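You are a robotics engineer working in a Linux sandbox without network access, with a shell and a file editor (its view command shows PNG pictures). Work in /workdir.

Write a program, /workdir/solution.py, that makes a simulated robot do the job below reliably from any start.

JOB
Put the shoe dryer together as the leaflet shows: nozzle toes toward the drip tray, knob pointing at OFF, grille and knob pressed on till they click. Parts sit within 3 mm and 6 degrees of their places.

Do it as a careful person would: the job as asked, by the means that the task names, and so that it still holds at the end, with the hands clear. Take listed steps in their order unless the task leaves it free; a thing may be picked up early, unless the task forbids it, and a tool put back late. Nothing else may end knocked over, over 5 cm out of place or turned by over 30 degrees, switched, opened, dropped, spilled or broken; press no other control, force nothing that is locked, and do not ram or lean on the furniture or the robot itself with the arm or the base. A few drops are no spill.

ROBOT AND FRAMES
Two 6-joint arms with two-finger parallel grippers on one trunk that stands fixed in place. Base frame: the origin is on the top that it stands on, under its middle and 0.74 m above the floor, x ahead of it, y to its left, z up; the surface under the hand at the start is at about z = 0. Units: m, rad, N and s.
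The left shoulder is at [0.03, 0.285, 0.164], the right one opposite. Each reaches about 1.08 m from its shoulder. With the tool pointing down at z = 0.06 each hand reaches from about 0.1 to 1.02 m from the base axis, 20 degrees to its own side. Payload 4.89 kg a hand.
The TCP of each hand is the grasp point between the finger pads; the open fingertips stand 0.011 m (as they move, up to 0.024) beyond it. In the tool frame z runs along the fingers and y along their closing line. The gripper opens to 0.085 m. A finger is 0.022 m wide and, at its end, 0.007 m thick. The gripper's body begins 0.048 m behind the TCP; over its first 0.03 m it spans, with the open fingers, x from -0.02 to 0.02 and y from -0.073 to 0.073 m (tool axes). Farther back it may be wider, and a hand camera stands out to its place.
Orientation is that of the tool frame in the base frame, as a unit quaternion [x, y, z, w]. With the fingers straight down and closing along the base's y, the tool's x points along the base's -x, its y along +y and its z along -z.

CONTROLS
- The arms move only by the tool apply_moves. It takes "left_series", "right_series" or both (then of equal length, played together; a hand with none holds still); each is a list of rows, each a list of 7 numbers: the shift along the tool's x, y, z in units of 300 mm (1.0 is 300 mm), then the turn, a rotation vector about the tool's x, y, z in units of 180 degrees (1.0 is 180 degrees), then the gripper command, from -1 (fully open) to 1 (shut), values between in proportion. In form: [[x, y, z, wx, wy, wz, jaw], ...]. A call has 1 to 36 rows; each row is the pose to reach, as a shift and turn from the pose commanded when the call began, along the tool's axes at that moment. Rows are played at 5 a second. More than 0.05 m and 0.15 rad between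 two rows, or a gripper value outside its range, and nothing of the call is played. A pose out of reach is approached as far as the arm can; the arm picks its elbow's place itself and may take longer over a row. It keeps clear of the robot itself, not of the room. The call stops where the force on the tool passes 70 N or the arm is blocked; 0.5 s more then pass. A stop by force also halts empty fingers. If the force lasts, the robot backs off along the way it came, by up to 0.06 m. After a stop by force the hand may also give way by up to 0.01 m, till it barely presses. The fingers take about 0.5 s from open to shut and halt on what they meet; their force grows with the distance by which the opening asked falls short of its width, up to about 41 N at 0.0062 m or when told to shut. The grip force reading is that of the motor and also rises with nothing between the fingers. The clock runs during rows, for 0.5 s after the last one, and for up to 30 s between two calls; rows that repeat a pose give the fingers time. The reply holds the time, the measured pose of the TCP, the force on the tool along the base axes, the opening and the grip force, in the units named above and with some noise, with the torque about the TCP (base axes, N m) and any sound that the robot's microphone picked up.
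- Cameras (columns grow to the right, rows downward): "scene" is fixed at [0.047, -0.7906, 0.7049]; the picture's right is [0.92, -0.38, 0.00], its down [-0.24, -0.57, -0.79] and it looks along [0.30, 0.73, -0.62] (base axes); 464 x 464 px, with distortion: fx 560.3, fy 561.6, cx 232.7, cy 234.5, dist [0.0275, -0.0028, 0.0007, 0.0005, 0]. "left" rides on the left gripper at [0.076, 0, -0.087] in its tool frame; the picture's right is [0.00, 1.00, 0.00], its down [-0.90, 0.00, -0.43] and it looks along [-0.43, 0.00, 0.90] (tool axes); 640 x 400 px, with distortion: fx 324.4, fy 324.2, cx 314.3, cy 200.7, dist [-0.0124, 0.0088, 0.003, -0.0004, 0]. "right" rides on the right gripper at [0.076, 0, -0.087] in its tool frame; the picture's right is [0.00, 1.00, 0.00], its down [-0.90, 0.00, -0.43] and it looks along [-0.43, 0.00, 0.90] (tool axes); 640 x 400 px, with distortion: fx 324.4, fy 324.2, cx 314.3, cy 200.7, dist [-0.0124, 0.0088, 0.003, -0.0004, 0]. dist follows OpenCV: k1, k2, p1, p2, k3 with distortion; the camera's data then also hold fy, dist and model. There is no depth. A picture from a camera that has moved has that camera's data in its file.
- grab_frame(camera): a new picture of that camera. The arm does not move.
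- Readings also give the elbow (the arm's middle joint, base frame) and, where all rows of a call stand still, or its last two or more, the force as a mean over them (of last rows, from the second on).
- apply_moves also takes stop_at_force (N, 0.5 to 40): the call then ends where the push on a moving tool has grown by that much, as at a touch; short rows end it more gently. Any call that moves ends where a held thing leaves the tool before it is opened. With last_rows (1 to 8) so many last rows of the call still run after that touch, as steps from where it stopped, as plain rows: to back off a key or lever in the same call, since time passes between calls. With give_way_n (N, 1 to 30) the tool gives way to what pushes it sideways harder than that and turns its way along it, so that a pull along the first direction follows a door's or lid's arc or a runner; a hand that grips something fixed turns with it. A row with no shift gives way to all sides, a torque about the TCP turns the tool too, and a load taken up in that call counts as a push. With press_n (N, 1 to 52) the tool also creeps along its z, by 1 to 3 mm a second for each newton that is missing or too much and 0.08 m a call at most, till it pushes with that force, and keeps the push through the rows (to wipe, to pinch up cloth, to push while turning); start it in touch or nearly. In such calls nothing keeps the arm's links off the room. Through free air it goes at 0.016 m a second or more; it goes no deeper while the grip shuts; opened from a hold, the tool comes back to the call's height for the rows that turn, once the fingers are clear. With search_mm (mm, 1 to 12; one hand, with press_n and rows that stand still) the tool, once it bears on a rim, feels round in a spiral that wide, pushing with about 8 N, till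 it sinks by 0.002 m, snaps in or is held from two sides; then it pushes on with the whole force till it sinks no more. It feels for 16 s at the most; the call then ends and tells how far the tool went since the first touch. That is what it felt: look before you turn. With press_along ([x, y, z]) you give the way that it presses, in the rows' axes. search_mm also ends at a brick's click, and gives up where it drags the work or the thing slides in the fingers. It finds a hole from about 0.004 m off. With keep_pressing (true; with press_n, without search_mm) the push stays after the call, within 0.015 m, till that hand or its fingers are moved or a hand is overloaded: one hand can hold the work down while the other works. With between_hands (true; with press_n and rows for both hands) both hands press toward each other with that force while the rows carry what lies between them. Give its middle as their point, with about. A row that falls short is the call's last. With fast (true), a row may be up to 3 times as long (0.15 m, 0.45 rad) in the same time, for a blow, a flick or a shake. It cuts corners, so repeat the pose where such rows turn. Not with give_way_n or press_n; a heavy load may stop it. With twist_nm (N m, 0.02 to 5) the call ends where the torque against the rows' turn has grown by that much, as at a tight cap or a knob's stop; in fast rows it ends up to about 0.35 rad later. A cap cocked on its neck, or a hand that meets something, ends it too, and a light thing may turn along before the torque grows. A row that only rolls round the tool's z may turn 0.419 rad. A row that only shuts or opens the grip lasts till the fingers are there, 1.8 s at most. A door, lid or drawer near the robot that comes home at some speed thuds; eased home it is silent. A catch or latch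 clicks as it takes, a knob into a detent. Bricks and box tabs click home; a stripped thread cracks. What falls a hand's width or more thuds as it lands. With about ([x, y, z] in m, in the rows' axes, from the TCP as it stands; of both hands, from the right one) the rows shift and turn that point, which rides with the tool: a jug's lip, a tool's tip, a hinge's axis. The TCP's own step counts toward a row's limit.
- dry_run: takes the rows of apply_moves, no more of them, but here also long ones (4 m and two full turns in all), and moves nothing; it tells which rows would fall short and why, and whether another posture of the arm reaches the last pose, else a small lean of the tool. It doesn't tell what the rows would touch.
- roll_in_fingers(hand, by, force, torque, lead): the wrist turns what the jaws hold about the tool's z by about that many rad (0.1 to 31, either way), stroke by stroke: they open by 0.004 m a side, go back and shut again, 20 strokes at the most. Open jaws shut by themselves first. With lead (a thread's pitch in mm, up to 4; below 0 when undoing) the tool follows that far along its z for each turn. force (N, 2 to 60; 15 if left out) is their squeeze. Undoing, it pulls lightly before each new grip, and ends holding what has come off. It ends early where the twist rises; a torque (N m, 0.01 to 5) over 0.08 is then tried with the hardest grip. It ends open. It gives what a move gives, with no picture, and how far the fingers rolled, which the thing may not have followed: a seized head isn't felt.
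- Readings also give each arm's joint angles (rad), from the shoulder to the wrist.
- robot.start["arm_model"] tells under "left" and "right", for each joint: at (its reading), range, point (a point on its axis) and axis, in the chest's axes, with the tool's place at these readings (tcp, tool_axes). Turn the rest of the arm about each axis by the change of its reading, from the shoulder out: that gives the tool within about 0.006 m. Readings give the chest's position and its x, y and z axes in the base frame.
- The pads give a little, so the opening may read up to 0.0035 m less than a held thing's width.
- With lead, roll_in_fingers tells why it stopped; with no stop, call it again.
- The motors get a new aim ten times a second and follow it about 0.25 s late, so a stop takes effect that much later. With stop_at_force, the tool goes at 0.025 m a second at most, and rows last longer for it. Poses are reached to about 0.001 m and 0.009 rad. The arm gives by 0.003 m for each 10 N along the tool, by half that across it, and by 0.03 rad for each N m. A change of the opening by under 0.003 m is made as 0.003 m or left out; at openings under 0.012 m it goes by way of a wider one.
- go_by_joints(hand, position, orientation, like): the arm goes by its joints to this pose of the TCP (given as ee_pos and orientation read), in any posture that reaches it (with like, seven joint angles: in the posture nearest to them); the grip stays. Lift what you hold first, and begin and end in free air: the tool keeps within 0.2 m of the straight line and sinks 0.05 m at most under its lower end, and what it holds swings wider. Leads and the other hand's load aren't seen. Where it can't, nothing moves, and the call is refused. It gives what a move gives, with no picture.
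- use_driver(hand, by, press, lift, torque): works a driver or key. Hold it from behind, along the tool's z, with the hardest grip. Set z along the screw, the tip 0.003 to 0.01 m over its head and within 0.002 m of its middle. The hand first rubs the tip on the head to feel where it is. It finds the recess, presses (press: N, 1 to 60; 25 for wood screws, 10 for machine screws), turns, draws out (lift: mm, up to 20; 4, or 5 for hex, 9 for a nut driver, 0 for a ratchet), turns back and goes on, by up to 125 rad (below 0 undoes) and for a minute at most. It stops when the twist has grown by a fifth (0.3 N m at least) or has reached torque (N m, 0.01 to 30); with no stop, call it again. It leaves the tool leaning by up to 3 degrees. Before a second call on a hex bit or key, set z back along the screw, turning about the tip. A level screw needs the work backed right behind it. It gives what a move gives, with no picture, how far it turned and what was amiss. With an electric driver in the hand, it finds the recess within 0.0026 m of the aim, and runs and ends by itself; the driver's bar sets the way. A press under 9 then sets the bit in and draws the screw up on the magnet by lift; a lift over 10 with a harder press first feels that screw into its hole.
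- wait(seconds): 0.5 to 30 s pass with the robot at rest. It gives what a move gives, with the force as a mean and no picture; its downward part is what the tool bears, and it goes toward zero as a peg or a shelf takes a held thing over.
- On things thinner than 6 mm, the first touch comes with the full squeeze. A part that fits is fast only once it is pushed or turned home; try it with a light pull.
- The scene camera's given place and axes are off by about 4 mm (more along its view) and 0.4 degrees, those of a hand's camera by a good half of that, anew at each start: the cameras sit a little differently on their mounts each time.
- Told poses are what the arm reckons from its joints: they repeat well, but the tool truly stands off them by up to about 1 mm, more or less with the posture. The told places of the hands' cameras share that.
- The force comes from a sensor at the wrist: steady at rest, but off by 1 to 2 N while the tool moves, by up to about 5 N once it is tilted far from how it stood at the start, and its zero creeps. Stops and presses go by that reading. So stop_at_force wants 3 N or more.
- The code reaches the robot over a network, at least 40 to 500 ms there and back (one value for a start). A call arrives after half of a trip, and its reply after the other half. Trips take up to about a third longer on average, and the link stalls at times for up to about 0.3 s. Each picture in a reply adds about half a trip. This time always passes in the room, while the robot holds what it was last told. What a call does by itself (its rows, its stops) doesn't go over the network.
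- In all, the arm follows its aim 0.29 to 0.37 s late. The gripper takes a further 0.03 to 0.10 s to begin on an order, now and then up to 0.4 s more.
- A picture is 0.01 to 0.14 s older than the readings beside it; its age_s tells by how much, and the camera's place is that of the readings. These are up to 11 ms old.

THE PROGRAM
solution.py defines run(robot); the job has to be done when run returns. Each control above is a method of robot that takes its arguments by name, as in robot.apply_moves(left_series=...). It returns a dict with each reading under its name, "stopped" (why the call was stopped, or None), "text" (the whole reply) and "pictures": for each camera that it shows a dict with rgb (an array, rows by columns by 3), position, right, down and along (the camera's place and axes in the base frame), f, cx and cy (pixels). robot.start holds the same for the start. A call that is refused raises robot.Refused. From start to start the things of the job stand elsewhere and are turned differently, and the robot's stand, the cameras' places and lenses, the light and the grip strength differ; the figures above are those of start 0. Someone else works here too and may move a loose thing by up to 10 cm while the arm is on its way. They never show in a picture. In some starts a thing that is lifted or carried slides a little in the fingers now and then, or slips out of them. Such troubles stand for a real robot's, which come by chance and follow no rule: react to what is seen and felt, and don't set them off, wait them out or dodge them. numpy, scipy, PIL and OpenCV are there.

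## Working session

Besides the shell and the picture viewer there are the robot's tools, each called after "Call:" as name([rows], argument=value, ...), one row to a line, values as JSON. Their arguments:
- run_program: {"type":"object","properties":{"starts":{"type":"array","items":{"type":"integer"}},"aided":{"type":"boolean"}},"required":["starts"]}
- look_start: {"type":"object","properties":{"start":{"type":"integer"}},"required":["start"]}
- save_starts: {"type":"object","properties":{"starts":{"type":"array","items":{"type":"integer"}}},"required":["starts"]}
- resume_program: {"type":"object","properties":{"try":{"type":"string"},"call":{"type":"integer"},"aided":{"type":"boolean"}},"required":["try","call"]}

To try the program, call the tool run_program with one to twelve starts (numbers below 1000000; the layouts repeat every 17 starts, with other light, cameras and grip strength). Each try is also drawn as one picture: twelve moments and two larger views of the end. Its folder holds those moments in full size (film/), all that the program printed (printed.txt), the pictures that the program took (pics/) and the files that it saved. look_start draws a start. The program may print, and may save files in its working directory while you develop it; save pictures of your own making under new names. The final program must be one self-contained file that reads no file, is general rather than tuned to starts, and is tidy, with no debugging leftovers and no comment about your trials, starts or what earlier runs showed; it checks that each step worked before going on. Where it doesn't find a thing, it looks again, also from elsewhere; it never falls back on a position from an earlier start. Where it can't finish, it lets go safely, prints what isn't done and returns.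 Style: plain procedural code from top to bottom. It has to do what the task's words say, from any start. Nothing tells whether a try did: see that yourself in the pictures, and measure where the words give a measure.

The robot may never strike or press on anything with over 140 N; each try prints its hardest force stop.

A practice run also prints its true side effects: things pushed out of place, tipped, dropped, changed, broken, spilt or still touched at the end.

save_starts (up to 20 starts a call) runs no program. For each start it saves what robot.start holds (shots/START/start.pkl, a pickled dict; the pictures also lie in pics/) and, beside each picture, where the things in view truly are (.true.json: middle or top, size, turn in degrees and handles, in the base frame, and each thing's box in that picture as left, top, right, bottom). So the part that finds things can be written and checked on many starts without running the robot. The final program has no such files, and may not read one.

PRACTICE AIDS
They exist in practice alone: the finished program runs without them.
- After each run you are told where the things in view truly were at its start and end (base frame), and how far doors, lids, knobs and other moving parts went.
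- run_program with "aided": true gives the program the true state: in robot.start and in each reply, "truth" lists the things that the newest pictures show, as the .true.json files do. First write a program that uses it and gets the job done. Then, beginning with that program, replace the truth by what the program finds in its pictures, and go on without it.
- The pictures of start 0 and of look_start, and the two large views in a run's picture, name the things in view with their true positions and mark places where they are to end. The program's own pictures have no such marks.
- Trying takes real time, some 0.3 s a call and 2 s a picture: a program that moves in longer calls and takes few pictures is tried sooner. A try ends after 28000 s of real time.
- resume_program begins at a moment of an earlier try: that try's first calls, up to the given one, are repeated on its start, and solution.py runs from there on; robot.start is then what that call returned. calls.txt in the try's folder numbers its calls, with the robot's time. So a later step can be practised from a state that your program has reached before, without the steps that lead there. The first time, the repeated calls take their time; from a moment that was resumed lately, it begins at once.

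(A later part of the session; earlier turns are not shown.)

```bash
cd /workdir; cut -c1-220 runs/012_start5/log.txt | head -190
```

```text
[  1    1.2]      l explore/glide 2  [521.4, 423.5, 339.7] F [-0.2, 0.0, -0.6] T [-0.02, -0.04, -0.02] w 0.0851  
[  2    2.6]      r explore/glide 2  [556.8, -66.2, 346.3] F [-0.03, -0.01, 0.0] T [-0.02, -0.01, 0.0] w 0.0851  
[  3    5.5]      r look/go/follow 10  [609.4, -395.2, 436.9] F [0.3, 0.2, 0.4] T [-0.02, 0.08, -0.08] w 0.0851  
[  4    7.4]      l look/go/follow 5  [450.7, 317.6, 351.2] F [-0.4, 1.1, -1.1] T [-0.15, 0.05, 0.09] w 0.0851  
[  5    7.4]      view 0 left explore/survey/look age 0.026
[  6   10.3]      l look/go/follow 8  [485.1, 72.5, 350.5] F [-0.5, 1.6, -0.7] T [-0.25, 0.03, 0.11] w 0.0851  
[  7   10.3]      view 1 left explore/survey/look age 0.04
[  8   13.2]      l look/go/follow 8  [250.2, 45.6, 306.0] F [-0.4, 1.4, -1.5] T [-0.19, 0.13, 0.13] w 0.0851  
[  9   13.2]      view 2 left explore/survey/look age 0.045
[ 10   15.8]      l look/go/follow 6  [251.9, 172.6, 285.6] F [-0.6, 0.3, -1.9] T [0.02, 0.17, 0.05] w 0.0851  
[ 11   15.8]      view 3 left explore/survey/look age 0.05
[ 12   18.3]      l look/go/follow 6  [334.6, 307.1, 332.2] F [-0.9, 0.7, -1.5] T [-0.08, 0.06, 0.06] w 0.0851  
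[ 13   18.3]      view 4 left explore/survey/look age 0.032
[ 13   18.3]   go left False [333.0, 515.2, 326.0] yaw 178.3 tilt 34.6 cpu 0.0
[ 13   18.3]   go left False [329.9, 528.4, 325.8] yaw -153.9 tilt 34.8 cpu 0.0
[ 13   18.3]   go left False [330.3, 502.1, 327.0] yaw 151.1 tilt 33.1 cpu 0.0
[ 14   21.6]      l look/go/follow 10  [593.4, 286.0, 437.6] F [-0.2, -0.9, -0.2] T [0.14, -0.06, 0.02] w 0.0851  
[ 15   24.1]      r look/go/follow 8  [451.9, -316.5, 351.4] F [0.5, -0.1, -0.1] T [0.03, 0.05, 0.03] w 0.0851  
[ 16   24.1]      view 5 right explore/survey/look age 0.038
[ 17   27.0]      r look/go/follow 8  [486.1, -72.5, 349.3] F [0.1, -0.9, 0.3] T [0.13, -0.02, 0.0] w 0.0851  
[ 18   27.0]      view 6 right explore/survey/look age 0.042
[ 19   29.9]      r look/go/follow 8  [250.4, -46.1, 306.0] F [1.0, 0.2, -0.1] T [-0.01, 0.1, 0.08] w 0.0851  
[ 20   29.9]      view 7 right explore/survey/look age 0.037
[ 21   32.4]      r look/go/follow 6  [252.5, -170.5, 286.4] F [0.1, 0.9, 0.2] T [-0.05, -0.04, 0.14] w 0.0851  
[ 22   32.4]      view 8 right explore/survey/look age 0.042
[ 23   34.9]      r look/go/follow 6  [334.0, -307.2, 331.2] F [-0.4, 0.1, 0.2] T [0.01, -0.06, 0.07] w 0.0851  
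[ 24   34.9]      view 9 right explore/survey/look age 0.047
[ 25   37.6]      r look/go/follow 7  [335.2, -514.8, 326.6] F [0.5, 0.7, 0.0] T [-0.07, 0.05, 0.12] w 0.0851  
[ 26   37.6]      view 10 right explore/survey/look age 0.029
[ 27   47.5]      r look/go/follow 10  [609.3, -394.8, 437.1] F [-0.2, -0.3, 0.6] T [0.04, 0.01, -0.05] w 0.0851  
[ 28   50.8]      l look/go/follow 12  [373.5, 53.4, 210.3] F [0.1, 1.1, -0.4] T [-0.18, 0.07, 0.07] w 0.0851  
[ 29   50.8]      view 11 left explore/look_around/look age 0.056
[ 30   54.7]      l look/go/follow 13  [333.7, 50.8, 214.7] F [0.2, 0.3, -0.3] T [-0.03, 0.03, -0.02] w 0.0851  
[ 31   54.7]      view 12 left explore/look_around/look age 0.035
[ 32   63.2]      l look/go/follow 36  [363.6, 51.5, 211.8] F [-0.5, 0.4, 0.2] T [-0.09, -0.07, -0.01] w 0.0851  
[ 33   63.2]      view 13 left explore/look_around/look age 0.039
[ 34   67.2]      l look/go/follow 13  [334.6, 54.4, 214.9] F [-0.1, -0.4, 0.0] T [0.06, -0.02, -0.01] w 0.0851  
[ 35   67.2]      view 14 left explore/look_around/look age 0.041
[ 35   67.2]   calibrate left [-0.25, 0.49, -0.42] [0.07, 0.18, -0.06] body [333.3, 52.7, -1.6] yaw -90.0 tilt 0.3 agree 0.99 cpu 0.4
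[ 36   71.7]      l look/go/follow 14  [594.0, 285.1, 438.6] F [0.1, -0.9, -0.1] T [0.13, -0.03, 0.03] w 0.0851  
[ 37   75.8]      r look/go/follow 16  [372.8, 53.1, 211.9] F [0.5, 0.0, -0.1] T [0.03, 0.07, 0.05] w 0.0851  
[ 38   75.8]      view 15 right explore/look_around/look age 0.035
[ 39   79.8]      r look/go/follow 13  [334.0, 51.9, 215.8] F [0.4, -0.4, 0.5] T [0.08, 0.06, -0.02] w 0.0851  
[ 40   79.8]      view 16 right explore/look_around/look age 0.028
[ 41   83.7]      r look/go/follow 13  [361.6, 52.4, 212.6] F [0.2, 0.2, 0.3] T [-0.02, 0.03, 0.01] w 0.0851  
[ 42   83.7]      view 17 right explore/look_around/look age 0.05
[ 43   92.2]      r look/go/follow 36  [333.9, 54.2, 214.9] F [0.7, -0.4, 0.2] T [0.08, 0.1, 0.03] w 0.0851  
[ 44   92.2]      view 18 right explore/look_around/look age 0.034
[ 44   92.2]   calibrate right [-0.31, 0.16, -1.35] [0.34, -0.05, 0.44] body [332.7, 53.2, -1.6] yaw -90.1 tilt 0.3 agree 0.99 cpu 0.5
[ 44   92.2]    thing body [332.7, 53.2, -1.6] yaw -90.1 tilt 0.3 worth 0.65 seat None
[ 44   92.2]    thing leaflet [615.0, 57.3, 0.4] yaw -89.9 tilt 0.3 worth 0.76 seat None
[ 44   92.2]    thing tray [240.5, 385.5, -0.2] yaw 104.6 tilt 0.5 worth 0.96 seat None
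[ 44   92.2]    thing nozzle [444.6, -177.4, -0.9] yaw -7.5 tilt 0.3 worth 0.97 seat None
[ 44   92.2]    thing nozzle [506.9, -343.5, -0.2] yaw -167.1 tilt 0.1 worth 0.99 seat None
[ 44   92.2]    thing wheel [354.2, -205.3, -0.4] yaw 1.8 tilt 0.1 worth 0.95 seat None
[ 44   92.2]    thing filter [455.3, 399.8, -0.9] yaw 106.4 tilt 0.1 worth 0.72 seat None
[ 44   92.2]    thing grille [199.1, -207.1, -0.3] yaw -0.6 tilt 0.3 worth 0.91 seat None
[ 44   92.2]    thing tube [409.2, 267.8, -0.3] yaw 0.5 tilt 0.2 worth 0.88 seat None
[ 44   92.2]    thing tube [453.1, -15.8, -0.3] yaw 140.1 tilt 0.2 worth 0.88 seat None
[ 44   92.2]    thing tube [109.8, 170.4, -1.1] yaw -28.9 tilt 0.4 worth 0.87 seat None
[ 44   92.2]    thing tube [441.8, 58.2, -0.9] yaw -4.8 tilt 0.3 worth 0.86 seat None
[ 44   92.2]    thing knob [361.3, -328.1, -0.4] yaw -57.5 tilt 0.0 worth 0.99 seat None
[ 44   92.2]    walls 0.69 0.6380000000000001 0.529
[ 44   92.2] SEAT 0 filter
[ 44   92.2]  take filter [455.3, 399.8, -0.9] yaw 106.4 tilt 0.1 left tilt 0 width 0.014 open 0.038 score 0.0359 goal [332.7, 123.3, 20.1] yaw 89.9 tilt 0.3
[ 45  103.4]      l fill_seat/take/set_jaws 2  [593.9, 285.0, 438.4] F [0.13, -1.04, 0.01] T [0.14, -0.03, 0.03] w 0.0381  
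[ 46  107.8]      r take/go/follow 17  [609.8, -394.6, 438.6] F [0.1, 0.0, 0.3] T [0.02, 0.04, -0.06] w 0.0851  
[ 47  110.5]      l take/go/follow 9  [454.5, 398.2, 184.8] F [0.2, -0.1, 0.2] T [0.01, 0.02, 0.01] w 0.0381  
[ 48  110.5]      view 19 left fill_seat/take age 0.051
[ 49  112.2]      l fill_seat/take/glide 2  [454.6, 400.6, 170.6] F [-0.2, 0.1, 0.3] T [-0.01, -0.04, 0.0] w 0.0381  
[ 50  117.3]      l fill_seat/take/glide 21 {'stop_at_force': 6} [454.6, 400.3, 69.8] F [-0.4, -0.1, 0.0] T [0.01, -0.06, 0.02] w 0.0381  
[ 51  118.9]      l fill_seat/take/glide 3 {'stop_at_force': 6} [455.0, 399.7, 64.8] F [-0.4, 0.0, 0.3] T [-0.01, -0.07, 0.0] w 0.0381  
[ 52  120.6]      l fill_seat/take/set_jaws 2  [455.0, 399.6, 64.9] F [-0.33, -0.24, 0.39] T [0.03, -0.08, -0.01] w 0.0141  
[ 53  122.1]      l fill_seat/take/glide 3 {'stop_at_force': 12} [455.2, 399.8, 76.9] F [-0.4, -0.1, -1.1] T [0.01, -0.07, -0.02] w 0.0141  
[ 54  124.2]      l fill_seat/take/glide 6  [454.8, 399.6, 184.7] F [-0.1, 0.2, -1.1] T [-0.03, -0.03, -0.02] w 0.0141  
[ 55  127.0]      l fill_seat/go/follow 9  [331.7, 123.7, 186.2] F [-0.5, 0.1, -0.5] T [-0.03, -0.07, -0.01] w 0.0141  
[ 56  127.0]      view 20 left fill_seat/insert/sight age 0.056
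[ 56  127.0]   held [-1.45, 0.03, 1.18] [-0.17, -0.27, 0.24] sup 0.91 seen 0.59 [333.5, 123.7, 119.3] yaw 89.6 tilt 0.6 TRUE [331.0, 124.0, 121.0] yaw 90.0 tilt 0
[ 56  127.0]   body [0.47, -0.22, 0.52] [0.08, 0.06, 0.0] seat [0.49, -0.25, 0.62] [0.08, 0.06, 0.0] sup 0.98 seen 0.59 [333.2, 123.0, 20.8] yaw -90.1 tilt 0.2 TRUE [333.0, 53.0, 0.0] yaw -90.0 tilt 0
[ 57  129.5]      l insert/hold_at/glide 6  [332.0, 123.4, 133.5] F [-0.7, 0.0, -0.2] T [0.01, -0.1, 0.02] w 0.0141  
[ 58  130.8]      l insert/hold_at/glide 2  [331.6, 122.7, 133.8] F [-0.3, 0.0, -0.2] T [-0.01, -0.05, 0.02] w 0.0141  
[ 59  132.1]      l insert/hold_at/glide 2  [331.7, 123.4, 133.6] F [-0.6, 0.2, -0.4] T [-0.04, -0.08, 0.02] w 0.0141  
[ 60  133.5]      l insert/hold_at/glide 2  [331.7, 123.4, 133.6] F [-0.2, -0.1, -0.5] T [0.01, -0.03, 0.02] w 0.0141  
[ 61  133.5]      view 21 left fill_seat/insert/sight age 0.023
[ 61  133.5]   held [-1.78, 0.0, 1.46] [0.06, -0.95, 0.01] sup 0.91 seen 0.59 [335.0, 123.2, 65.3] yaw 90.0 tilt 1.4 TRUE [331.0, 123.0, 69.0] yaw 90.0 tilt 0
[ 61  133.5]   body [-0.61, 0.11, -0.05] [0.05, 0.03, -0.01] seat [-0.59, 0.1, 0.0] [0.05, 0.03, -0.01] sup 0.96 seen 0.38 [332.6, 123.1, 20.8] yaw -90.1 tilt 0.2 TRUE [333.0, 53.0, 0.0] yaw -90.0 tilt 0
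[ 62  135.2]      l insert/hold_at/glide 2  [330.9, 122.7, 131.4] F [-0.2, -0.1, -0.2] T [0.01, -0.04, 0.0] w 0.0141  
[ 63  136.5]      l insert/hold_at/glide 2  [330.8, 122.7, 131.2] F [-0.3, 0.1, -0.2] T [-0.02, -0.05, 0.0] w 0.0141  
[ 64  137.8]      l insert/hold_at/glide 2  [330.8, 122.7, 131.2] F [-0.3, -0.3, -0.2] T [0.04, -0.06, 0.0] w 0.0141  
[ 65  139.1]      l insert/hold_at/glide 2  [330.8, 122.7, 131.2] F [-0.1, -0.2, -0.1] T [0.02, -0.03, 0.0] w 0.0141  
[ 66  141.0]      l fill_seat/insert/glide 23 {'stop_at_force': 3.5} [331.1, 122.8, 124.0] F [-0.5, 0.1, 0.7] T [-0.01, -0.05, 0.0] w 0.0141 STOP stopped in row 6 (left hand): the force on the tool changed by as much as 
[ 67  142.7]      l fill_seat/insert/press 4 {'press_n': 6} [331.4, 122.7, 123.8] F [-0.26, 0.57, 5.25] T [-0.03, 0.14, 0.0] w 0.0141  
[ 68  142.7]      view 22 left fill_seat/insert/sight age 0.029
[ 68  142.7]   held [1.11, 0.21, -0.81] [-0.02, 0.57, 0.12] sup 0.91 seen 0.59 [331.8, 123.3, 56.2] yaw 89.3 tilt 0.8 TRUE [330.0, 123.0, 58.0] yaw 90.0 tilt 1
[ 68  142.7]   body [0.46, 0.21, -0.02] [0.03, 0.03, 0.02] seat [0.44, 0.2, 0.01] [0.03, 0.03, 0.02] sup 0.93 seen 0.36 [333.1, 123.3, 20.8] yaw -90.0 tilt 0.1 TRUE [333.0, 53.0, 0.0] yaw -90.0 tilt 0
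[ 69  144.7]      l fill_seat/insert/glide 3 {'stop_at_force': 10} [330.5, 122.9, 128.4] F [-0.2, -0.1, -0.3] T [0.01, -0.04, -0.01] w 0.0141  
[ 70  144.7]      view 23 left fill_seat/insert/sight age 0.055
[ 70  144.7]   held [0.39, 0.07, -0.28] [-0.06, 0.25, -0.07] sup 0.88 seen 0.59 [331.1, 123.6, 61.1] yaw 89.4 tilt 0.6 TRUE [329.0, 123.0, 63.0] yaw 90.0 tilt 1
[ 70  144.7]   body [-0.09, -0.2, 0.06] [-0.0, 0.02, 0.04] seat [-0.13, -0.2, 0.06] [-0.0, 0.02, 0.04] sup 0.95 seen 0.35 [332.9, 123.1, 20.8] yaw -90.0 tilt 0.1 TRUE [333.0, 53.0, 0.0] yaw -90.0 tilt 0
[ 71  146.4]      l insert/hold_at/glide 2  [332.0, 122.4, 129.8] F [-0.6, -0.3, -1.2] T [0.03, -0.09, 0.0] w 0.0141  
[ 72  147.7]      l insert/hold_at/glide 2  [330.9, 122.7, 129.5] F [-0.5, -0.4, -0.8] T [0.06, -0.07, 0.0] w 0.0141  
[ 73  149.0]      l insert/hold_at/glide 2  [332.2, 123.1, 130.7] F [-0.2, -0.2, -0.7] T [0.02, -0.04, 0.0] w 0.0141  
[ 74  150.3]      l insert/hold_at/glide 2  [331.1, 122.8, 130.4] F [-0.5, 0.1, -0.8] T [-0.03, -0.08, 0.0] w 0.0141  
[ 75  152.3]      l fill_seat/insert/glide 23 {'stop_at_force': 3.5} [332.1, 122.7, 123.2] F [0.7, 0.2, 0.1] T [-0.01, -0.09, 0.01] w 0.0141 STOP stopped in row 6 (left hand): the force on the tool changed by as much as 
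[ 76  154.1]      l fill_seat/insert/press 4 {'press_n': 6} [332.6, 123.0, 122.6] F [2.67, -0.19, 4.19] T [0.0, -0.16, 0.01] w 0.0141  
[ 77  154.1]      view 24 left fill_seat/insert/sight age 0.051
[ 77  154.1]   held [0.05, 0.04, -0.02] [-0.01, 0.04, -0.05] sup 0.93 seen 0.59 [334.3, 123.2, 55.4] yaw 90.4 tilt 0.5 TRUE [332.0, 123.0, 58.0] yaw 91.0 tilt 0
[ 77  154.1]   body [0.07, 0.11, 0.03] [0.02, 0.01, 0.01] seat [0.06, 0.1, 0.05] [0.02, 0.01, 0.01] sup 0.93 seen 0.38 [333.0, 123.2, 20.9] yaw -90.0 tilt 0.1 TRUE [333.0, 53.0, 0.0] yaw -90.0 tilt 0
[ 78  156.0]      l fill_seat/insert/glide 3 {'stop_at_force': 10} [331.3, 122.9, 127.4] F [-0.4, 0.1, -1.0] T [-0.03, -0.08, -0.02] w 0.0141  
[ 79  156.0]      view 25 left fill_seat/insert/sight age 0.033
[ 79  156.0]   held [0.06, 0.05, -0.06] [-0.03, 0.03, -0.05] sup 0.92 seen 0.58 [332.6, 123.2, 60.2] yaw 90.4 tilt 0.2 TRUE [331.0, 123.0, 63.0] yaw 91.0 tilt 0
[ 79  156.0]   body [-0.25, -0.08, -0.14] [0.01, 0.02, -0.0] seat [-0.23, -0.08, -0.13] [0.01, 0.02, -0.0] sup 0.93 seen 0.36 [332.8, 123.1, 20.8] yaw -90.0 tilt 0.1 TRUE [333.0, 53.0, 0.0] yaw -90.0 tilt 0
[ 80  157.7]      l insert/hold_at/glide 2  [331.5, 122.0, 130.0] F [-0.5, 0.2, -0.9] T [-0.04, -0.08, -0.01] w 0.0141  
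[ 81  159.7]      l fill_seat/insert/glide 23 {'stop_at_force': 3.5} [332.2, 121.7, 123.1] F [0.3, 0.7, 0.5] T [-0.03, -0.1, 0.01] w 0.0141 STOP stopped in row 6 (left hand): the force on the tool changed by as much as w
[ 82  161.4]      l fill_seat/insert/press 4 {'press_n': 6} [332.4, 121.9, 122.6] F [1.93, 0.4, 3.99] T [0.09, -0.12, 0.0] w 0.0141  
[ 83  161.4]      view 26 left fill_seat/insert/sight age 0.03
[ 83  161.4]   held [0.1, 0.05, -0.07] [-0.03, 0.07, -0.05] sup 0.92 seen 0.58 [334.0, 122.3, 55.5] yaw 90.0 tilt 0.4 TRUE [332.0, 122.0, 58.0] yaw 90.0 tilt 0
[ 83  161.4]   body [-0.03, -0.05, 0.05] [-0.0, 0.02, -0.01] seat [-0.01, -0.05, 0.04] [-0.0, 0.02, -0.01] sup 0.93 seen 0.38 [332.7, 123.1, 20.8] yaw -90.0 tilt 0.0 TRUE [333.0, 53.0, 0.0] yaw -90.0 tilt 0
[ 84  163.3]      l fill_seat/insert/glide 3 {'stop_at_force': 10} [331.8, 122.1, 127.5] F [-0.2, 0.3, -0.3] T [-0.05, -0.04, -0.01] w 0.0141  
[ 85  163.3]      view 27 left fill_seat/insert/sight age 0.033
[ 85  163.3]   held [0.02, 0.02, -0.05] [-0.01, -0.01, -0.04] sup 0.92 seen 0.58 [332.9, 122.4, 60.4] yaw 90.1 tilt 0.1 TRUE [331.0, 122.0, 63.0] yaw 90.0 tilt 0
[ 85  163.3]   body [0.12, -0.17, 0.03] [-0.0, 0.0, 0.03] seat [0.08, -0.17, 0.03] [-0.0, 0.0, 0.03] sup 0.94 seen 0.37 [332.8, 122.9, 20.8] yaw -90.0 tilt 0.1 TRUE [333.0, 53.0, 0.0] yaw -90.0 tilt 0
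[ 86  165.1]      l insert/hold_at/glide 2  [331.3, 123.5, 129.9] F [-0.2, 0.2, -0.6] T [-0.04, -0.05, 0.0] w 0.0141  
[ 87  166.4]      l insert/hold_at/glide 2  [331.3, 123.5, 129.9] F [-0.3, 0.1, -0.6] T [-0.03, -0.06, 0.0] w 0.0141  
[ 88  167.7]      l insert/hold_at/glide 2  [332.4, 123.2, 129.7] F [-0.2, 0.0, -0.5] T [-0.01, -0.05, 0.0] w 0.0141  
[ 89  169.0]      l insert/hold_at/glide 2  [331.3, 122.8, 130.4] F [0.1, 0.3, -1.1] T [-0.04, 0.0, 0.0] w 0.0141  
[ 90  171.1]      l fill_seat/insert/glide 23 {'stop_at_force': 3.5} [332.4, 122.6, 122.7] F [0.9, 0.3, 0.1] T [-0.03, -0.06, 0.01] w 0.0141 STOP stopped in row 6 (left hand): the force on the tool changed by as much as 
[ 91  172.8]      l fill_seat/insert/press 4 {'press_n': 6} [332.6, 122.8, 122.3] F [2.99, -0.26, 4.2] T [-0.03, -0.12, 0.02] w 0.0141  
[ 92  172.8]      view 28 left fill_seat/insert/sight age 0.054
[ 92  172.8]   held [-0.14, 0.04, 0.13] [0.0, -0.06, -0.07] sup 0.94 seen 0.58 [334.3, 123.2, 55.1] yaw 90.1 tilt 0.5 TRUE [332.0, 123.0, 58.0] yaw 90.0 tilt 0
[ 92  172.8]   body [-0.13, 0.23, -0.03] [0.03, 0.01, -0.02] seat [-0.1, 0.22, 0.01] [0.03, 0.01, -0.02] sup 0.92 seen 0.38 [332.7, 123.1, 20.8] yaw -90.0 tilt 0.0 TRUE [333.0, 53.0, 0.0] yaw -90.0 tilt 0
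[ 93  174.7]      l fill_seat/insert/glide 3 {'stop_at_force': 10} [331.5, 123.2, 127.7] F [-0.2, 0.3, -0.4] T [-0.05, -0.03, -0.02] w 0.0141  
[ 94  174.7]      view 29 left fill_seat/insert/sight age 0.037
[ 94  174.7]   held [0.02, 0.03, -0.05] [-0.02, -0.02, -0.04] sup 0.92 seen 0.58 [332.8, 123.6, 60.6] yaw 90.2 tilt 0.1 TRUE [331.0, 123.0, 63.0] yaw 90.0 tilt 0
[ 94  174.7]   body [-0.01, -0.09, -0.07] [-0.04, -0.01, 0.02] seat [-0.03, -0.07, -0.11] [-0.04, -0.01, 0.02] sup 0.92 seen 0.36 [332.7, 123.1, 20.7] yaw -90.0 tilt 0.1 TRUE [333.0, 53.0, 0.0] yaw -90.0 tilt 0
[ 95  176.4]      l insert/hold_at/glide 2  [332.0, 122.1, 129.5] F [-0.3, -0.1, -0.8] T [0.0, -0.05, -0.01] w 0.0141  
[ 96  177.8]      l insert/hold_at/glide 2  [332.3, 122.8, 130.5] F [-0.3, -0.1, -0.8] T [0.02, -0.04, 0.0] w 0.0141  
[ 97  179.1]      l insert/hold_at/glide 2  [332.3, 122.8, 130.5] F [-0.1, -0.1, -0.7] T [0.01, -0.02, -0.01] w 0.0141  
[ 98  180.4]      l insert/hold_at/glide 2  [332.4, 122.9, 129.3] F [0.0, -0.1, -0.6] T [0.02, 0.0, -0.01] w 0.0141  
[ 99  182.4]      l fill_seat/insert/glide 22 {'stop_at_force': 3.5} [333.2, 122.7, 121.8] F [0.9, 0.1, -0.7] T [-0.04, -0.16, 0.0] w 0.0141 STOP stopped in row 6 (left hand): the force on the tool changed by as much as 
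[100  184.1]      l fill_seat/insert/press 4 {'press_n': 6} [332.8, 122.9, 118.0] F [2.53, 0.12, 0.81] T [0.03, -0.23, 0.0] w 0.0141  
[101  184.1]      view 30 left fill_seat/insert/sight age 0.053
[101  184.1]   held [0.86, 0.04, 0.99] [-0.0, 1.08, -0.03] sup 0.93 seen 0.59 [333.7, 123.5, 49.9] yaw 90.2 tilt 0.5 TRUE [332.0, 123.0, 53.0] yaw 90.0 tilt 0
[101  184.1]   body [0.02, 0.36, 0.03] [0.01, 0.01, -0.02] seat [0.05, 0.35, 0.05] [0.01, 0.01, -0.02] sup 0.92 seen 0.37 [332.7, 123.4, 20.8] yaw -90.0 tilt 0.0 TRUE [333.0, 53.0, 0.0] yaw -90.0 tilt 0
[102  186.4]      l fill_seat/insert/glide 5 {'stop_at_force': 10} [332.0, 122.8, 129.7] F [-0.6, -0.4, -0.8] T [0.04, -0.09, -0.01] w 0.0141  
[103  186.4]      view 31 left fill_seat/insert/sight age 0.045
[103  186.4]   held [0.53, 0.04, 0.42] [-0.08, 0.59, -0.0] sup 0.88 seen 0.59 [331.9, 123.4, 61.2] yaw 90.2 tilt 1.5 TRUE [331.0, 122.0, 65.0] yaw 90.0 tilt 0
[103  186.4]   body [-0.09, 0.1, 0.01] [-0.0, 0.0, 0.04] seat [-0.13, 0.1, 0.01] [-0.0, 0.0, 0.04] sup 0.96 seen 0.37 [332.6, 123.5, 20.8] yaw -90.0 tilt 0.0 TRUE [333.0, 53.0, 0.0] yaw -90.0 tilt 0
[104  188.2]      l insert/hold_at/glide 2  [330.6, 123.0, 131.3] F [-0.3, -0.1, -0.7] T [0.01, -0.07, -0.01] w 0.0141  
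[105  189.5]      l insert/hold_at/glide 2  [330.6, 122.9, 131.3] F [-0.2, -0.2, -0.8] T [0.02, -0.05, -0.01] w 0.0141  
[106  190.8]      l insert/hold_at/glide 2  [330.6, 122.9, 131.3] F [-0.1, 0.0, -0.9] T [0.0, -0.04, -0.01] w 0.0141  
[107  192.1]      l insert/hold_at/glide 2  [329.6, 123.4, 131.1] F [-0.1, 0.1, -0.6] T [-0.01, -0.03, -0.01] w 0.0141  
[108  194.2]      l fill_seat/insert/glide 22 {'stop_at_force': 3.5} [330.5, 123.3, 123.9] F [0.7, 0.4, -0.1] T [-0.06, -0.09, 0.01] w 0.0141 STOP stopped in row 6 (left hand): the force on the tool changed by as much as
[109  195.9]      l fill_seat/insert/press 4 {'press_n': 6} [331.3, 122.7, 123.0] F [2.84, 0.19, 4.21] T [-0.03, -0.08, 0.02] w 0.0141  
[110  200.2]      l fill_seat/insert/press 4 {'press_n': 10, 'search_mm': 4} [333.1, 122.9, 87.0] F [1.05, 0.13, 3.09] T [-0.04, -0.12, 0.01] w 0.0141 STOP stopped in row 4 (left hand): it sank and bears again, or is hel
[110  200.2]        time_s: 200.2 left_ee_pos: [0.3331, 0.1229, 0.087] left_orientation: [0.002, 1.0, 0.0, 0.001] left_ft_force: [-0.5, 0.3, 1.0] left_mean force: [1.05, 0.13, 3.09] left_ft_torque: [-0.04, -0.12, 0.01] l
[111  200.2]      view 32 left fill_seat/insert/sight age 0.032
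[111  200.2]   held [1.48, -0.17, -1.82] [-0.13, -0.08, -0.17] sup 0.48 seen 0.59 [331.8, 123.3, 20.3] yaw 90.0 tilt 1.3 TRUE [333.0, 123.0, 22.0] yaw 90.0 tilt 0
[111  200.2]   body [-0.15, -0.21, 0.06] [0.03, -0.03, -0.02] seat [-0.13, -0.22, 0.1] [0.03, -0.03, -0.02] sup 0.95 seen 0.26 [332.5, 123.3, 20.9] yaw -90.0 tilt 0.0 TRUE [333.0, 53.0, 0.0] yaw -90.0 tilt 0
[112  202.2]      l fill_seat/let_go/set_jaws 2  [333.3, 122.9, 86.9] F [-0.31, 0.23, -0.22] T [0.0, -0.05, 0.01] w 0.0256  
[113  204.9]      l fill_seat/let_go 9  [333.6, 122.8, 207.0] F [-0.4, -0.3, -0.6] T [0.02, -0.06, -0.01] w 0.0256  
[114  204.9]      view 33 left fill_seat age 0.056
[114  204.9]   body [0.6, -0.48, 0.22] [-0.07, -0.01, -0.04] seat [0.64, -0.45, 0.13] [-0.07, -0.01, -0.04] sup 0.92 seen 0.71 [333.1, 122.8, 21.0] yaw -90.0 tilt 0.1 TRUE [333.0, 53.0, 0.0] yaw -90.0 tilt 0
[114  204.9]   misfit filter None [-69.9, 0.0, 22.0] yaw 179.8 tilt 0.0 sup 0.89 seen 0.77 TRUE [333.0, 123.0, 22.0] yaw 90.0 tilt 0
[114  204.9] SEAT 1 wheel
[114  204.9]  take wheel [354.2, -205.3, -0.4] yaw 1.8 tilt 0.1 right tilt 0 width 0.016 open 0.040 score 0.0366 goal [333.1, 52.8, 21.1] yaw 30.0 tilt 0.1
[115  207.2]      r fill_seat/take/set_jaws 2  [609.9, -394.2, 438.5] F [-0.15, 0.19, 0.3] T [-0.04, -0.02, -0.07] w 0.0403  
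[116  210.4]      l take/go/follow 11  [593.0, 286.0, 437.6] F [-0.3, -0.8, 0.1] T [0.12, -0.08, 0.03] w 0.0256  
[117  213.7]      r take/go/follow 12  [354.0, -204.8, 161.1] F [0.4, 0.0, 0.1] T [0.02, 0.04, 0.02] w 0.0403  
[118  213.7]      view 34 right fill_seat/take age 0.05
[119  215.5]      r fill_seat/take/glide 2  [354.2, -205.7, 145.4] F [0.2, -0.1, 0.7] T [0.03, 0.04, 0.03] w 0.0403  
[120  220.6]      r fill_seat/take/glide 21 {'stop_at_force': 6} [354.2, -205.1, 44.2] F [-0.4, 0.0, 0.8] T [0.02, -0.05, 0.01] w 0.0403  
[121  221.9]      r fill_seat/take/glide 2 {'stop_at_force': 6} [354.3, -205.3, 41.3] F [0.0, -0.4, 0.7] T [0.06, 0.01, 0.02] w 0.0403  
[122  223.4]      r fill_seat/take/set_jaws 2  [354.3, -205.2, 41.3] F [0.05, 0.07, 0.82] T [-0.03, 0.02, 0.0] w 0.0157  
[123  224.9]      r fill_seat/take/glide 3 {'stop_at_force': 12} [353.9, -205.1, 52.5] F [0.1, 0.1, -0.3] T [-0.01, 0.02, -0.03] w 0.0157  
[124  227.1]      r fill_seat/take/glide 6  [354.4, -205.5, 161.9] F [-0.2, 0.3, -0.6] T [-0.04, -0.03, -0.01] w 0.0157  
[125  229.6]      r fill_seat/go/follow 8  [333.0, 53.1, 161.2] F [0.2, -0.5, -0.2] T [0.08, 0.01, 0.0] w 0.0157  
[126  229.6]      view 35 right fill_seat/insert/sight age 0.029
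[126  229.6]   held [0.04, -0.05, -0.17] [-0.06, -0.43, 0.02] sup 0.94 seen 0.50 [333.0, 52.9, 119.6] yaw 29.8 tilt 0.7 TRUE [333.0, 53.0, 120.0] yaw 18.0 tilt 0
[126  229.6]   body [-0.39, 0.44, 0.09] [0.14, 0.03, 0.01] seat [-0.37, 0.39, 0.09] [0.14, 0.03, 0.01] sup 0.97 seen 0.44 [332.7, 53.2, 21.2] yaw -90.0 tilt 0.1 TRUE [333.0, 53.0, 0.0] yaw -90.0 tilt 0
[127  232.2]      r insert/hold_at/glide 6  [333.3, 53.7, 108.6] F [0.0, -0.3, 0.2] T [0.05, 0.01, 0.01] w 0.0157  
[128  233.5]      r insert/hold_at/glide 2  [333.2, 53.6, 108.6] F [-0.3, -0.1, 0.3] T [0.03, -0.04, 0.01] w 0.0157  
[129  234.8]      r insert/hold_at/glide 2  [333.3, 53.6, 108.6] F [-0.1, 0.0, -0.1] T [0.01, 0.0, 0.02] w 0.0157  
[130  236.1]      r insert/hold_at/glide 2  [333.0, 52.6, 108.4] F [-0.1, 0.0, -0.2] T [0.01, -0.01, 0.0] w 0.0157  
[131  236.1]      view 36 right fill_seat/insert/sight age 0.03
[131  236.1]   held [0.09, 0.01, -0.12] [-0.05, 0.07, 0.01] sup 0.96 seen 0.51 [332.6, 52.4, 67.0] yaw 29.8 tilt 0.3 TRUE [333.0, 53.0, 67.0] yaw 18.0 tilt 0
[131  236.1]   body [0.13, -0.32, 0.06] [0.05, -0.05, 0.02] seat [0.11, -0.34, 0.06] [0.05, -0.05, 0.02] sup 0.93 seen 0.37 [332.8, 52.9, 21.2] yaw -90.0 tilt 0.2 TRUE [333.0, 53.0, 0.0] yaw -90.0 tilt 0
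[132  237.9]      r insert/hold_at/glide 2  [333.3, 53.6, 105.5] F [-0.3, -0.1, -0.2] T [0.03, -0.04, 0.01] w 0.0157  
[133  239.2]      r insert/hold_at/glide 2  [333.2, 53.7, 104.2] F [0.2, 0.3, 0.2] T [-0.05, 0.03, 0.01] w 0.0157  
[134  240.5]      r insert/hold_at/glide 2  [332.8, 52.6, 105.2] F [0.1, 0.7, -0.1] T [-0.1, 0.01, 0.01] w 0.0157  
```

View /workdir/runs/012_start5/film.png

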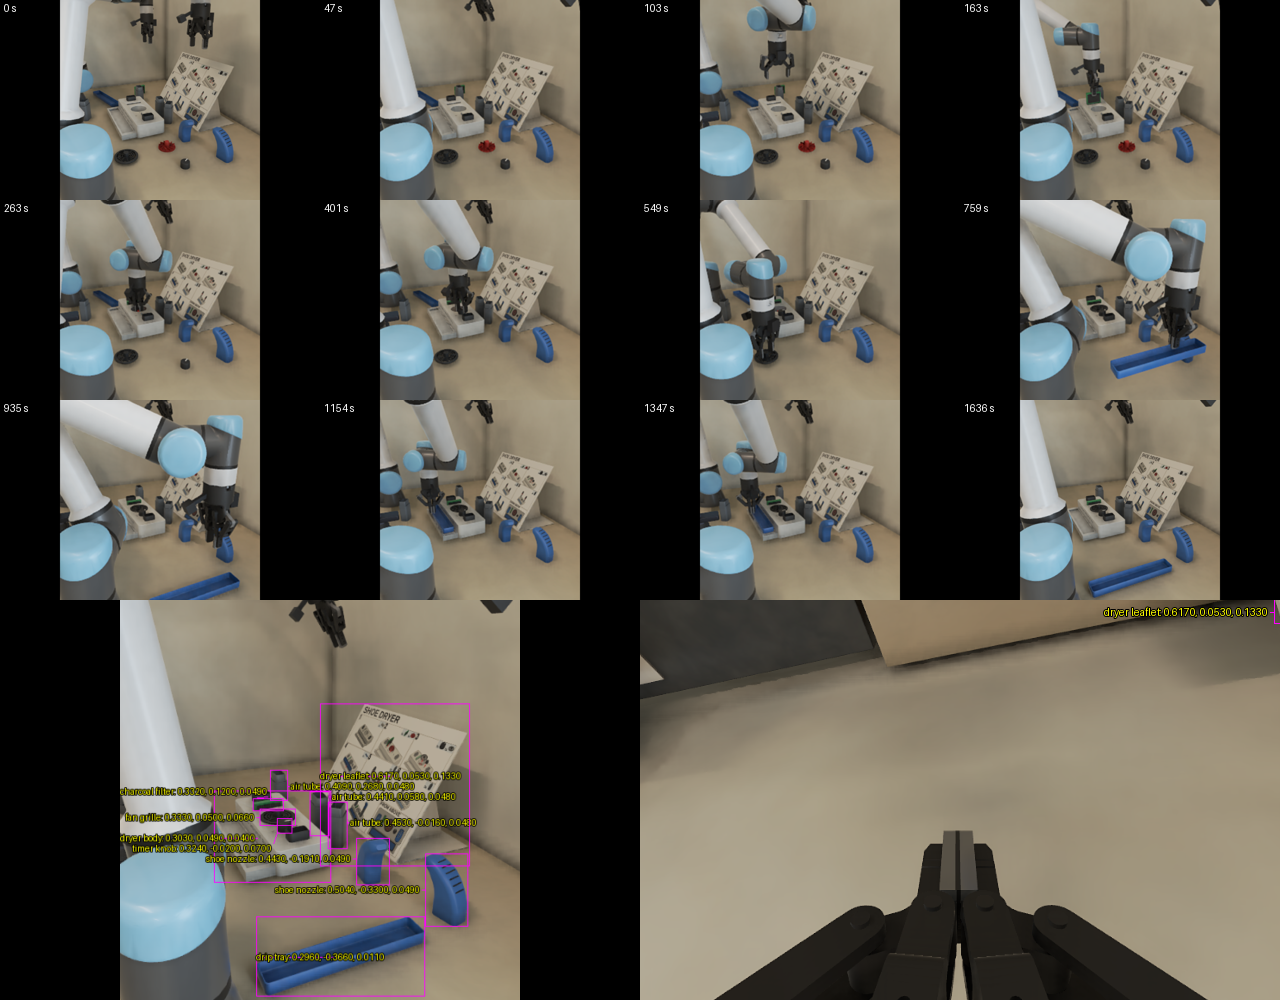

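```bash
cd /workdir; ls -l --time-style=full-iso runs/008_start*/printed.txt runs/007*/printed.txt | awk '{print $7,$9}'; grep -v "hold_at\|view \| body " runs/012_start5/log.txt | awk '$1=="[134"||f{f=1;print}' | sed 's/fill_seat\///; s/stopped in row//; s/the force on the tool changed by as much as.*//; s/(right hand)://' | cut -c1-190 | head -75
```

```text
12:41:52.392273967 runs/007_start0/printed.txt
12:41:54.464274054 runs/007_start13/printed.txt
12:41:53.236274002 runs/007_start9/printed.txt
12:46:18.932285209 runs/008_start1/printed.txt
12:44:35.116280830 runs/008_start10/printed.txt
12:46:06.668284692 runs/008_start11/printed.txt
12:44:56.560281735 runs/008_start12/printed.txt
12:44:50.728281489 runs/008_start16/printed.txt
12:47:24.260287964 runs/008_start2/printed.txt
12:47:13.416287507 runs/008_start3/printed.txt
12:47:06.100287198 runs/008_start4/printed.txt
12:46:09.496284811 runs/008_start5/printed.txt
12:46:51.152286568 runs/008_start6/printed.txt
12:44:37.992280951 runs/008_start7/printed.txt
12:46:13.432284977 runs/008_start8/printed.txt
```

```bash
cd /workdir; cat > dev/lg.sh <<'EOF'
#!/bin/bash
# lg.sh RUN FROM TO [exclude-regex]
awk -v a=$2 -v b=$3 '{n=substr($0,2,4); gsub(/[^0-9 ]/,"",n); split(n,p," "); if (p[1]+0>=a && p[1]+0<=b) print}' /workdir/runs/$1/log.txt | grep -v "${4:-hold_at\|view }" | sed 's/fill_seat\///; s/stopped in row//; s/the force on the tool changed by as.*//; s/(\(left\|right\) hand)://; s/stop_at_force/saf/; s/  */ /g; s/, /,/g' | cut -c1-${W:-170}
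EOF
chmod +x dev/lg.sh; dev/lg.sh 012_start5 135 200 "hold_at\|view \| body "
```

```text
[136 246.3] r insert/glide 22 {'saf': 3.5} [333.5,53.7,72.5] F [-0.9,-0.5,-0.1] T [-0.01,-0.01,0.02] w 0.0157 STOP 19 
[137 248.0] r insert/press 4 {'press_n': 6} [333.4,53.6,65.7] F [-0.67,-0.32,0.16] T [-0.01,-0.03,0.01] w 0.0157 
[138 248.0] held [-0.08,-0.0,0.11] [-0.04,0.09,0.03] sup 0.53 seen 0.50 [332.8,53.0,24.2] yaw 29.7 tilt 0.5 TRUE [333.0,53.0,24.0] yaw 18.0 tilt 1
[139 252.2] r insert/glide 14 {'saf': 10} [334.0,53.7,103.7] F [-0.2,0.2,-0.5] T [-0.02,-0.03,0.0] w 0.0157 
[140 252.2] held [0.1,0.04,-0.13] [-0.07,-0.04,0.01] sup 0.95 seen 0.51 [333.4,53.2,62.3] yaw 29.9 tilt 0.3 TRUE [334.0,54.0,62.0] yaw 18.0 tilt 1
[145 263.3] r insert/glide 22 {'saf': 3.5} [332.8,53.6,63.7] F [0.0,0.2,0.5] T [-0.03,-0.02,0.02] w 0.0157 STOP 22 
[146 265.0] r insert/press 4 {'press_n': 6} [332.7,53.7,63.6] F [1.57,-2.04,5.07] T [-0.1,0.07,0.01] w 0.0157 
[147 265.0] held [-0.09,-0.07,0.13] [-0.02,0.07,0.03] sup 0.48 seen 0.50 [332.7,53.3,22.0] yaw 29.7 tilt 0.3 TRUE [333.0,53.0,22.0] yaw 18.0 tilt 0
[148 267.4] r let_go/set_jaws 2 [332.8,53.6,63.6] F [0.18,0.46,0.19] T [-0.04,0.02,0.03] w 0.0285 
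[149 270.1] r let_go 9 [332.2,54.2,181.7] F [0.0,0.1,-0.3] T [-0.01,0.02,0.0] w 0.0285 
[150 270.1] misfit wheel None [-0.4,0.0,22.4] yaw 119.7 tilt 0.2 sup 0.00 seen 0.00 TRUE [333.0,53.0,22.0] yaw 18.0 tilt 0
[150 270.1] SEAT 2 knob
[150 270.1] take knob [360.8,-327.9,-0.1] yaw -58.6 tilt 0.1 right tilt 0 width 0.031 open 0.055 score 0.0323 goal [322.6,-17.1,59.2] yaw -90.0 tilt 0.2
[151 272.1] r take/set_jaws 2 [332.2,54.2,181.6] F [0.05,0.18,-0.37] T [-0.03,0.0,-0.01] w 0.0557 
[152 275.5] r take/go/follow 12 [361.6,-327.8,147.3] F [-0.1,0.7,-0.1] T [-0.09,0.01,0.01] w 0.0557 
[154 277.2] r take/glide 2 [361.5,-329.5,133.5] F [-0.1,0.5,0.3] T [-0.06,-0.01,0.01] w 0.0557 
[155 282.3] r take/glide 21 {'saf': 6} [361.8,-329.0,32.3] F [-0.4,0.4,0.1] T [-0.05,-0.06,0.01] w 0.0557 
[156 283.8] r take/glide 3 {'saf': 6} [361.3,-328.6,28.2] F [0.0,0.4,0.2] T [-0.03,0.0,0.03] w 0.0557 
[157 285.3] r take/set_jaws 2 [361.3,-328.6,28.2] F [-0.15,0.34,0.49] T [-0.06,-0.01,0.01] w 0.0307 
[158 287.1] r take/glide 4 {'saf': 12} [361.5,-328.6,40.0] F [-0.1,0.1,-0.7] T [-0.01,-0.02,-0.01] w 0.0307 
[159 289.2] r take/glide 6 [361.4,-328.7,148.3] F [-0.2,0.1,-1.5] T [-0.01,-0.02,-0.01] w 0.0307 
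[160 292.3] r go/follow 11 [323.7,-16.4,148.2] F [0.2,-0.5,-0.2] T [0.09,0.02,0.01] w 0.0307 
[161 292.3] held [1.21,0.11,-1.13] [0.04,0.54,0.19] sup 0.93 seen 0.61 [322.2,-17.1,121.1] yaw -90.3 tilt 0.6 TRUE [324.0,-16.0,120.0] yaw -92.0 tilt 0
[166 298.6] held [0.49,-0.07,-0.85] [0.01,-0.1,-0.07] sup 0.93 seen 0.60 [321.8,-17.0,79.3] yaw -90.2 tilt 0.2 TRUE [324.0,-16.0,77.0] yaw -92.0 tilt 1
[171 305.9] r insert/glide 9 {'saf': 3.5} [324.0,-16.1,96.7] F [-0.8,0.1,0.7] T [-0.04,0.02,-0.01] w 0.0307 STOP 5 
[172 307.6] r insert/press 4 {'press_n': 6} [323.4,-16.5,95.5] F [-2.85,-1.58,4.69] T [-0.03,0.08,0.0] w 0.0307 
[173 307.6] held [0.13,-0.01,-0.14] [0.0,0.16,0.3] sup 0.93 seen 0.60 [321.7,-17.6,69.4] yaw -90.2 tilt 0.2 TRUE [324.0,-16.0,67.0] yaw -91.0 tilt 0
[174 309.3] r insert/glide 2 {'saf': 10} [323.3,-16.2,98.9] F [-0.3,0.3,-0.2] T [-0.03,-0.06,0.0] w 0.0307 
[175 309.3] held [0.05,-0.02,-0.07] [0.01,0.08,0.05] sup 0.91 seen 0.60 [321.7,-17.4,72.9] yaw -90.2 tilt 0.2 TRUE [324.0,-16.0,71.0] yaw -91.0 tilt 0
[180 316.5] r insert/glide 9 {'saf': 3.5} [323.9,-16.5,96.4] F [-0.2,0.4,-0.3] T [-0.04,-0.02,-0.01] w 0.0307 STOP 4 
[181 318.2] r insert/press 4 {'press_n': 6} [322.9,-16.6,95.0] F [-2.76,-1.24,4.05] T [-0.16,0.12,0.0] w 0.0307 
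[182 318.2] held [0.06,0.01,-0.02] [0.01,0.27,0.17] sup 0.93 seen 0.60 [321.3,-17.7,69.0] yaw -90.4 tilt 0.1 TRUE [324.0,-17.0,67.0] yaw -92.0 tilt 0
[183 319.9] r insert/glide 2 {'saf': 10} [323.3,-15.8,97.9] F [0.2,0.5,-0.1] T [-0.08,0.03,-0.01] w 0.0307 
[184 319.9] held [0.03,-0.0,-0.01] [0.0,0.15,-0.23] sup 0.93 seen 0.60 [321.7,-16.8,71.9] yaw -90.2 tilt 0.2 TRUE [324.0,-16.0,70.0] yaw -92.0 tilt 0
[189 327.2] r insert/glide 9 {'saf': 3.5} [323.8,-16.4,96.6] F [-0.1,0.4,0.2] T [-0.05,-0.01,0.01] w 0.0307 STOP 4 
[190 328.9] r insert/press 4 {'press_n': 6} [322.9,-16.7,95.3] F [-2.99,-0.74,3.81] T [-0.09,0.17,0.0] w 0.0307 
[191 328.9] held [0.04,0.01,-0.01] [0.02,0.24,0.49] sup 0.93 seen 0.61 [321.4,-17.8,69.3] yaw -90.2 tilt 0.3 TRUE [324.0,-17.0,67.0] yaw -91.0 tilt 0
[192 330.6] r insert/glide 2 {'saf': 10} [324.0,-16.5,99.0] F [-0.4,0.0,-0.6] T [0.01,-0.05,0.0] w 0.0307 
[193 330.6] held [0.04,-0.01,-0.03] [0.02,0.2,0.18] sup 0.93 seen 0.61 [322.6,-17.6,73.0] yaw -90.4 tilt 0.3 TRUE [325.0,-16.0,71.0] yaw -91.0 tilt 0
[198 337.9] r insert/glide 9 {'saf': 3.5} [323.3,-15.7,96.8] F [-0.7,-0.4,0.2] T [-0.06,0.0,-0.01] w 0.0307 STOP 5 
[199 339.7] r insert/press 4 {'press_n': 6} [323.3,-15.6,96.9] F [-2.45,-3.73,5.69] T [-0.21,0.1,0.0] w 0.0307 
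[200 339.7] held [0.04,-0.01,-0.02] [0.02,0.19,0.03] sup 0.94 seen 0.61 [321.8,-16.8,70.9] yaw -90.4 tilt 0.5 TRUE [324.0,-15.0,69.0] yaw -91.0 tilt 0
```

```bash
cd /workdir; dev/lg.sh 012_start5 200 440 "hold_at\|view \| body \|glide\|held\|set_jaws\|follow" | cut -c1-150| head -50; echo; dev/lg.sh 012_start5 370 440 "hold_at\|view \|follow\|set_jaws" | grep -A32 "SEAT 4"
```

```text
[208 350.4] r insert/press 4 {'press_n': 6} [323.9,-16.2,96.9] F [-2.59,-1.78,5.35] T [-0.1,0.16,0.01] w 0.0307 
[217 361.1] r insert/press 4 {'press_n': 6} [322.9,-17.0,92.3] F [-1.39,-2.04,1.15] T [-0.07,0.09,0.01] w 0.0307 
[218 369.8] time_s: 369.8 left_ee_pos: [0.5928,0.2859,0.4377] left_orientation: [0.0,0.976,0.002,0.22] left_ft_force: [-0.7,-1.0,0.1] left_mean force:
[227 380.8] r insert/press 4 {'press_n': 6} [324.1,-17.5,96.6] F [-2.48,-2.1,5.06] T [-0.06,0.18,0.01] w 0.0307 
[236 391.5] r insert/press 4 {'press_n': 6} [322.3,-15.7,96.5] F [-1.14,-3.01,5.33] T [-0.16,0.19,0.0] w 0.0307 
[245 402.2] r insert/press 4 {'press_n': 6} [322.2,-17.6,92.5] F [-1.16,-1.77,1.73] T [-0.15,0.17,0.01] w 0.0307 
[251 409.0] r insert/press 4 {'press_n': 6} [324.6,-15.5,98.2] F [-0.68,-1.18,5.34] T [0.02,0.05,0.01] w 0.0307 
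[252 413.9] time_s: 413.9 left_ee_pos: [0.5928,0.2859,0.4377] left_orientation: [0.0,0.976,0.002,0.22] left_ft_force: [-0.7,-1.0,0.0] left_mean force:
[255 416.0] ! fill_seat the knob does not go in
[255 416.0] PRINT the knob does not go in
[255 416.0] RECOVER
[263 433.8] r put_away/set_down/let_go 9 [330.7,-209.6,152.3] F [0.2,0.2,-1.1] T [-0.03,0.02,-0.02] w 0.0432 
[263 433.8] SEAT 2 knob
[263 433.8] take knob [330.2,-208.7,0.0] yaw -120.0 tilt 0.0 right tilt 0 width 0.031 open 0.055 score 0.0339 goal [322.8,-17.0,59.4] yaw -90.0 tilt 0
[285 468.6] r insert/press 4 {'press_n': 6} [322.4,-16.9,94.5] F [-1.41,-2.38,3.89] T [-0.12,0.12,0.0] w 0.0317 
[294 479.2] r insert/press 4 {'press_n': 6} [324.0,-16.4,96.7] F [-1.75,-3.03,5.09] T [-0.15,0.15,0.01] w 0.0317 
[303 490.0] r insert/press 4 {'press_n': 6} [323.2,-17.4,95.2] F [-2.8,-0.9,4.12] T [-0.09,0.09,0.01] w 0.0317 
[312 500.5] r insert/press 4 {'press_n': 6} [323.1,-15.4,97.0] F [-0.86,-1.74,4.62] T [-0.11,0.05,0.0] w 0.0317 
[321 511.0] r insert/press 4 {'press_n': 6} [324.4,-15.9,97.2] F [-1.72,-1.27,4.6] T [-0.06,0.07,0.01] w 0.0312 
[330 521.7] r insert/press 4 {'press_n': 6} [322.7,-17.0,95.5] F [-1.66,-1.99,3.64] T [-0.1,0.02,0.0] w 0.0312 
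[331 524.6] time_s: 524.6 left_ee_pos: [0.5928,0.2859,0.4377] left_orientation: [0.0,0.976,0.002,0.22] left_ft_force: [-0.7,-0.9,-0.1] left_mean force
[334 529.2] r let_go 9 [321.9,-18.1,208.2] F [0.4,0.0,0.0] T [0.0,0.06,-0.01] w 0.0432 
[335 529.2] misfit knob None [70.4,-10.5,60.0] yaw 0.7 tilt 0.0 sup 0.97 seen 1.00 TRUE [323.0,-17.0,60.0] yaw -90.0 tilt 0
[335 529.2] SEAT 3 grille
[335 529.2] take grille [199.3,-207.0,-0.7] yaw -0.3 tilt 0.2 left tilt 0 width 0.018 open 0.042 score 0.0360 goal [333.1,53.0,53.6] yaw 30.0 tilt 0.1
[358 573.1] l insert/press 4 {'press_n': 6} [332.6,53.2,93.4] F [-1.42,0.6,5.24] T [0.12,-0.11,0.01] w 0.0176 
[360 576.5] l insert/press 10 {'press_n': 26} [332.6,53.5,92.0] F [-3.97,5.87,23.01] T [0.15,-0.06,-0.03] w 0.0176 HEARD snap
[362 581.1] l let_go 9 [332.1,52.7,202.4] F [-0.6,-0.1,-0.7] T [0.01,-0.1,-0.04] w 0.0304 
[363 581.1] misfit grille None [-0.0,-0.0,54.0] yaw 120.0 tilt 0.0 sup 0.98 seen 1.00 TRUE [333.0,53.0,54.0] yaw -18.0 tilt 0
[363 581.1] SEAT 4 tray
[363 581.1] take tray [240.5,385.5,-0.2] yaw 104.6 tilt 0.5 right tilt 0 width 0.003 open 0.027 score 0.0322 goal [243.4,52.8,12.7] yaw -90.0 tilt 0.2
[386 631.8] r insert/press 4 {'press_n': 6} [222.6,106.7,50.2] F [0.21,0.08,3.92] T [0.32,0.0,-0.01] w 0.0029 
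[395 643.4] r insert/press 4 {'press_n': 6} [222.7,107.2,50.4] F [0.1,-0.78,3.65] T [0.34,0.05,0.01] w 0.0029 
[404 654.6] r insert/press 4 {'press_n': 6} [222.9,107.1,51.9] F [0.05,1.02,2.15] T [0.2,0.05,0.01] w 0.0029 
[413 666.1] r insert/press 4 {'press_n': 6} [222.9,107.3,50.9] F [0.05,-0.67,3.46] T [0.3,0.03,0.01] w 0.0029 
[422 677.3] r insert/press 4 {'press_n': 6} [223.1,106.7,52.7] F [-0.29,1.44,2.73] T [-0.4,0.01,0.0] w 0.0029 
[428 684.3] r insert/press 4 {'press_n': 6} [222.7,106.8,50.7] F [-0.03,0.23,2.96] T [0.42,-0.03,0.06] w 0.0029 
[429 690.8] time_s: 690.8 left_ee_pos: [0.5941,0.2859,0.4373] left_orientation: [-0.001,0.976,0.0,0.216] left_ft_force: [-0.3,-1.5,-0.6] left_mean for
[435 697.7] r insert/press 4 {'press_n': 6} [223.6,105.9,55.7] F [-0.79,1.01,1.94] T [-0.31,0.0,0.02] w 0.0029 
```

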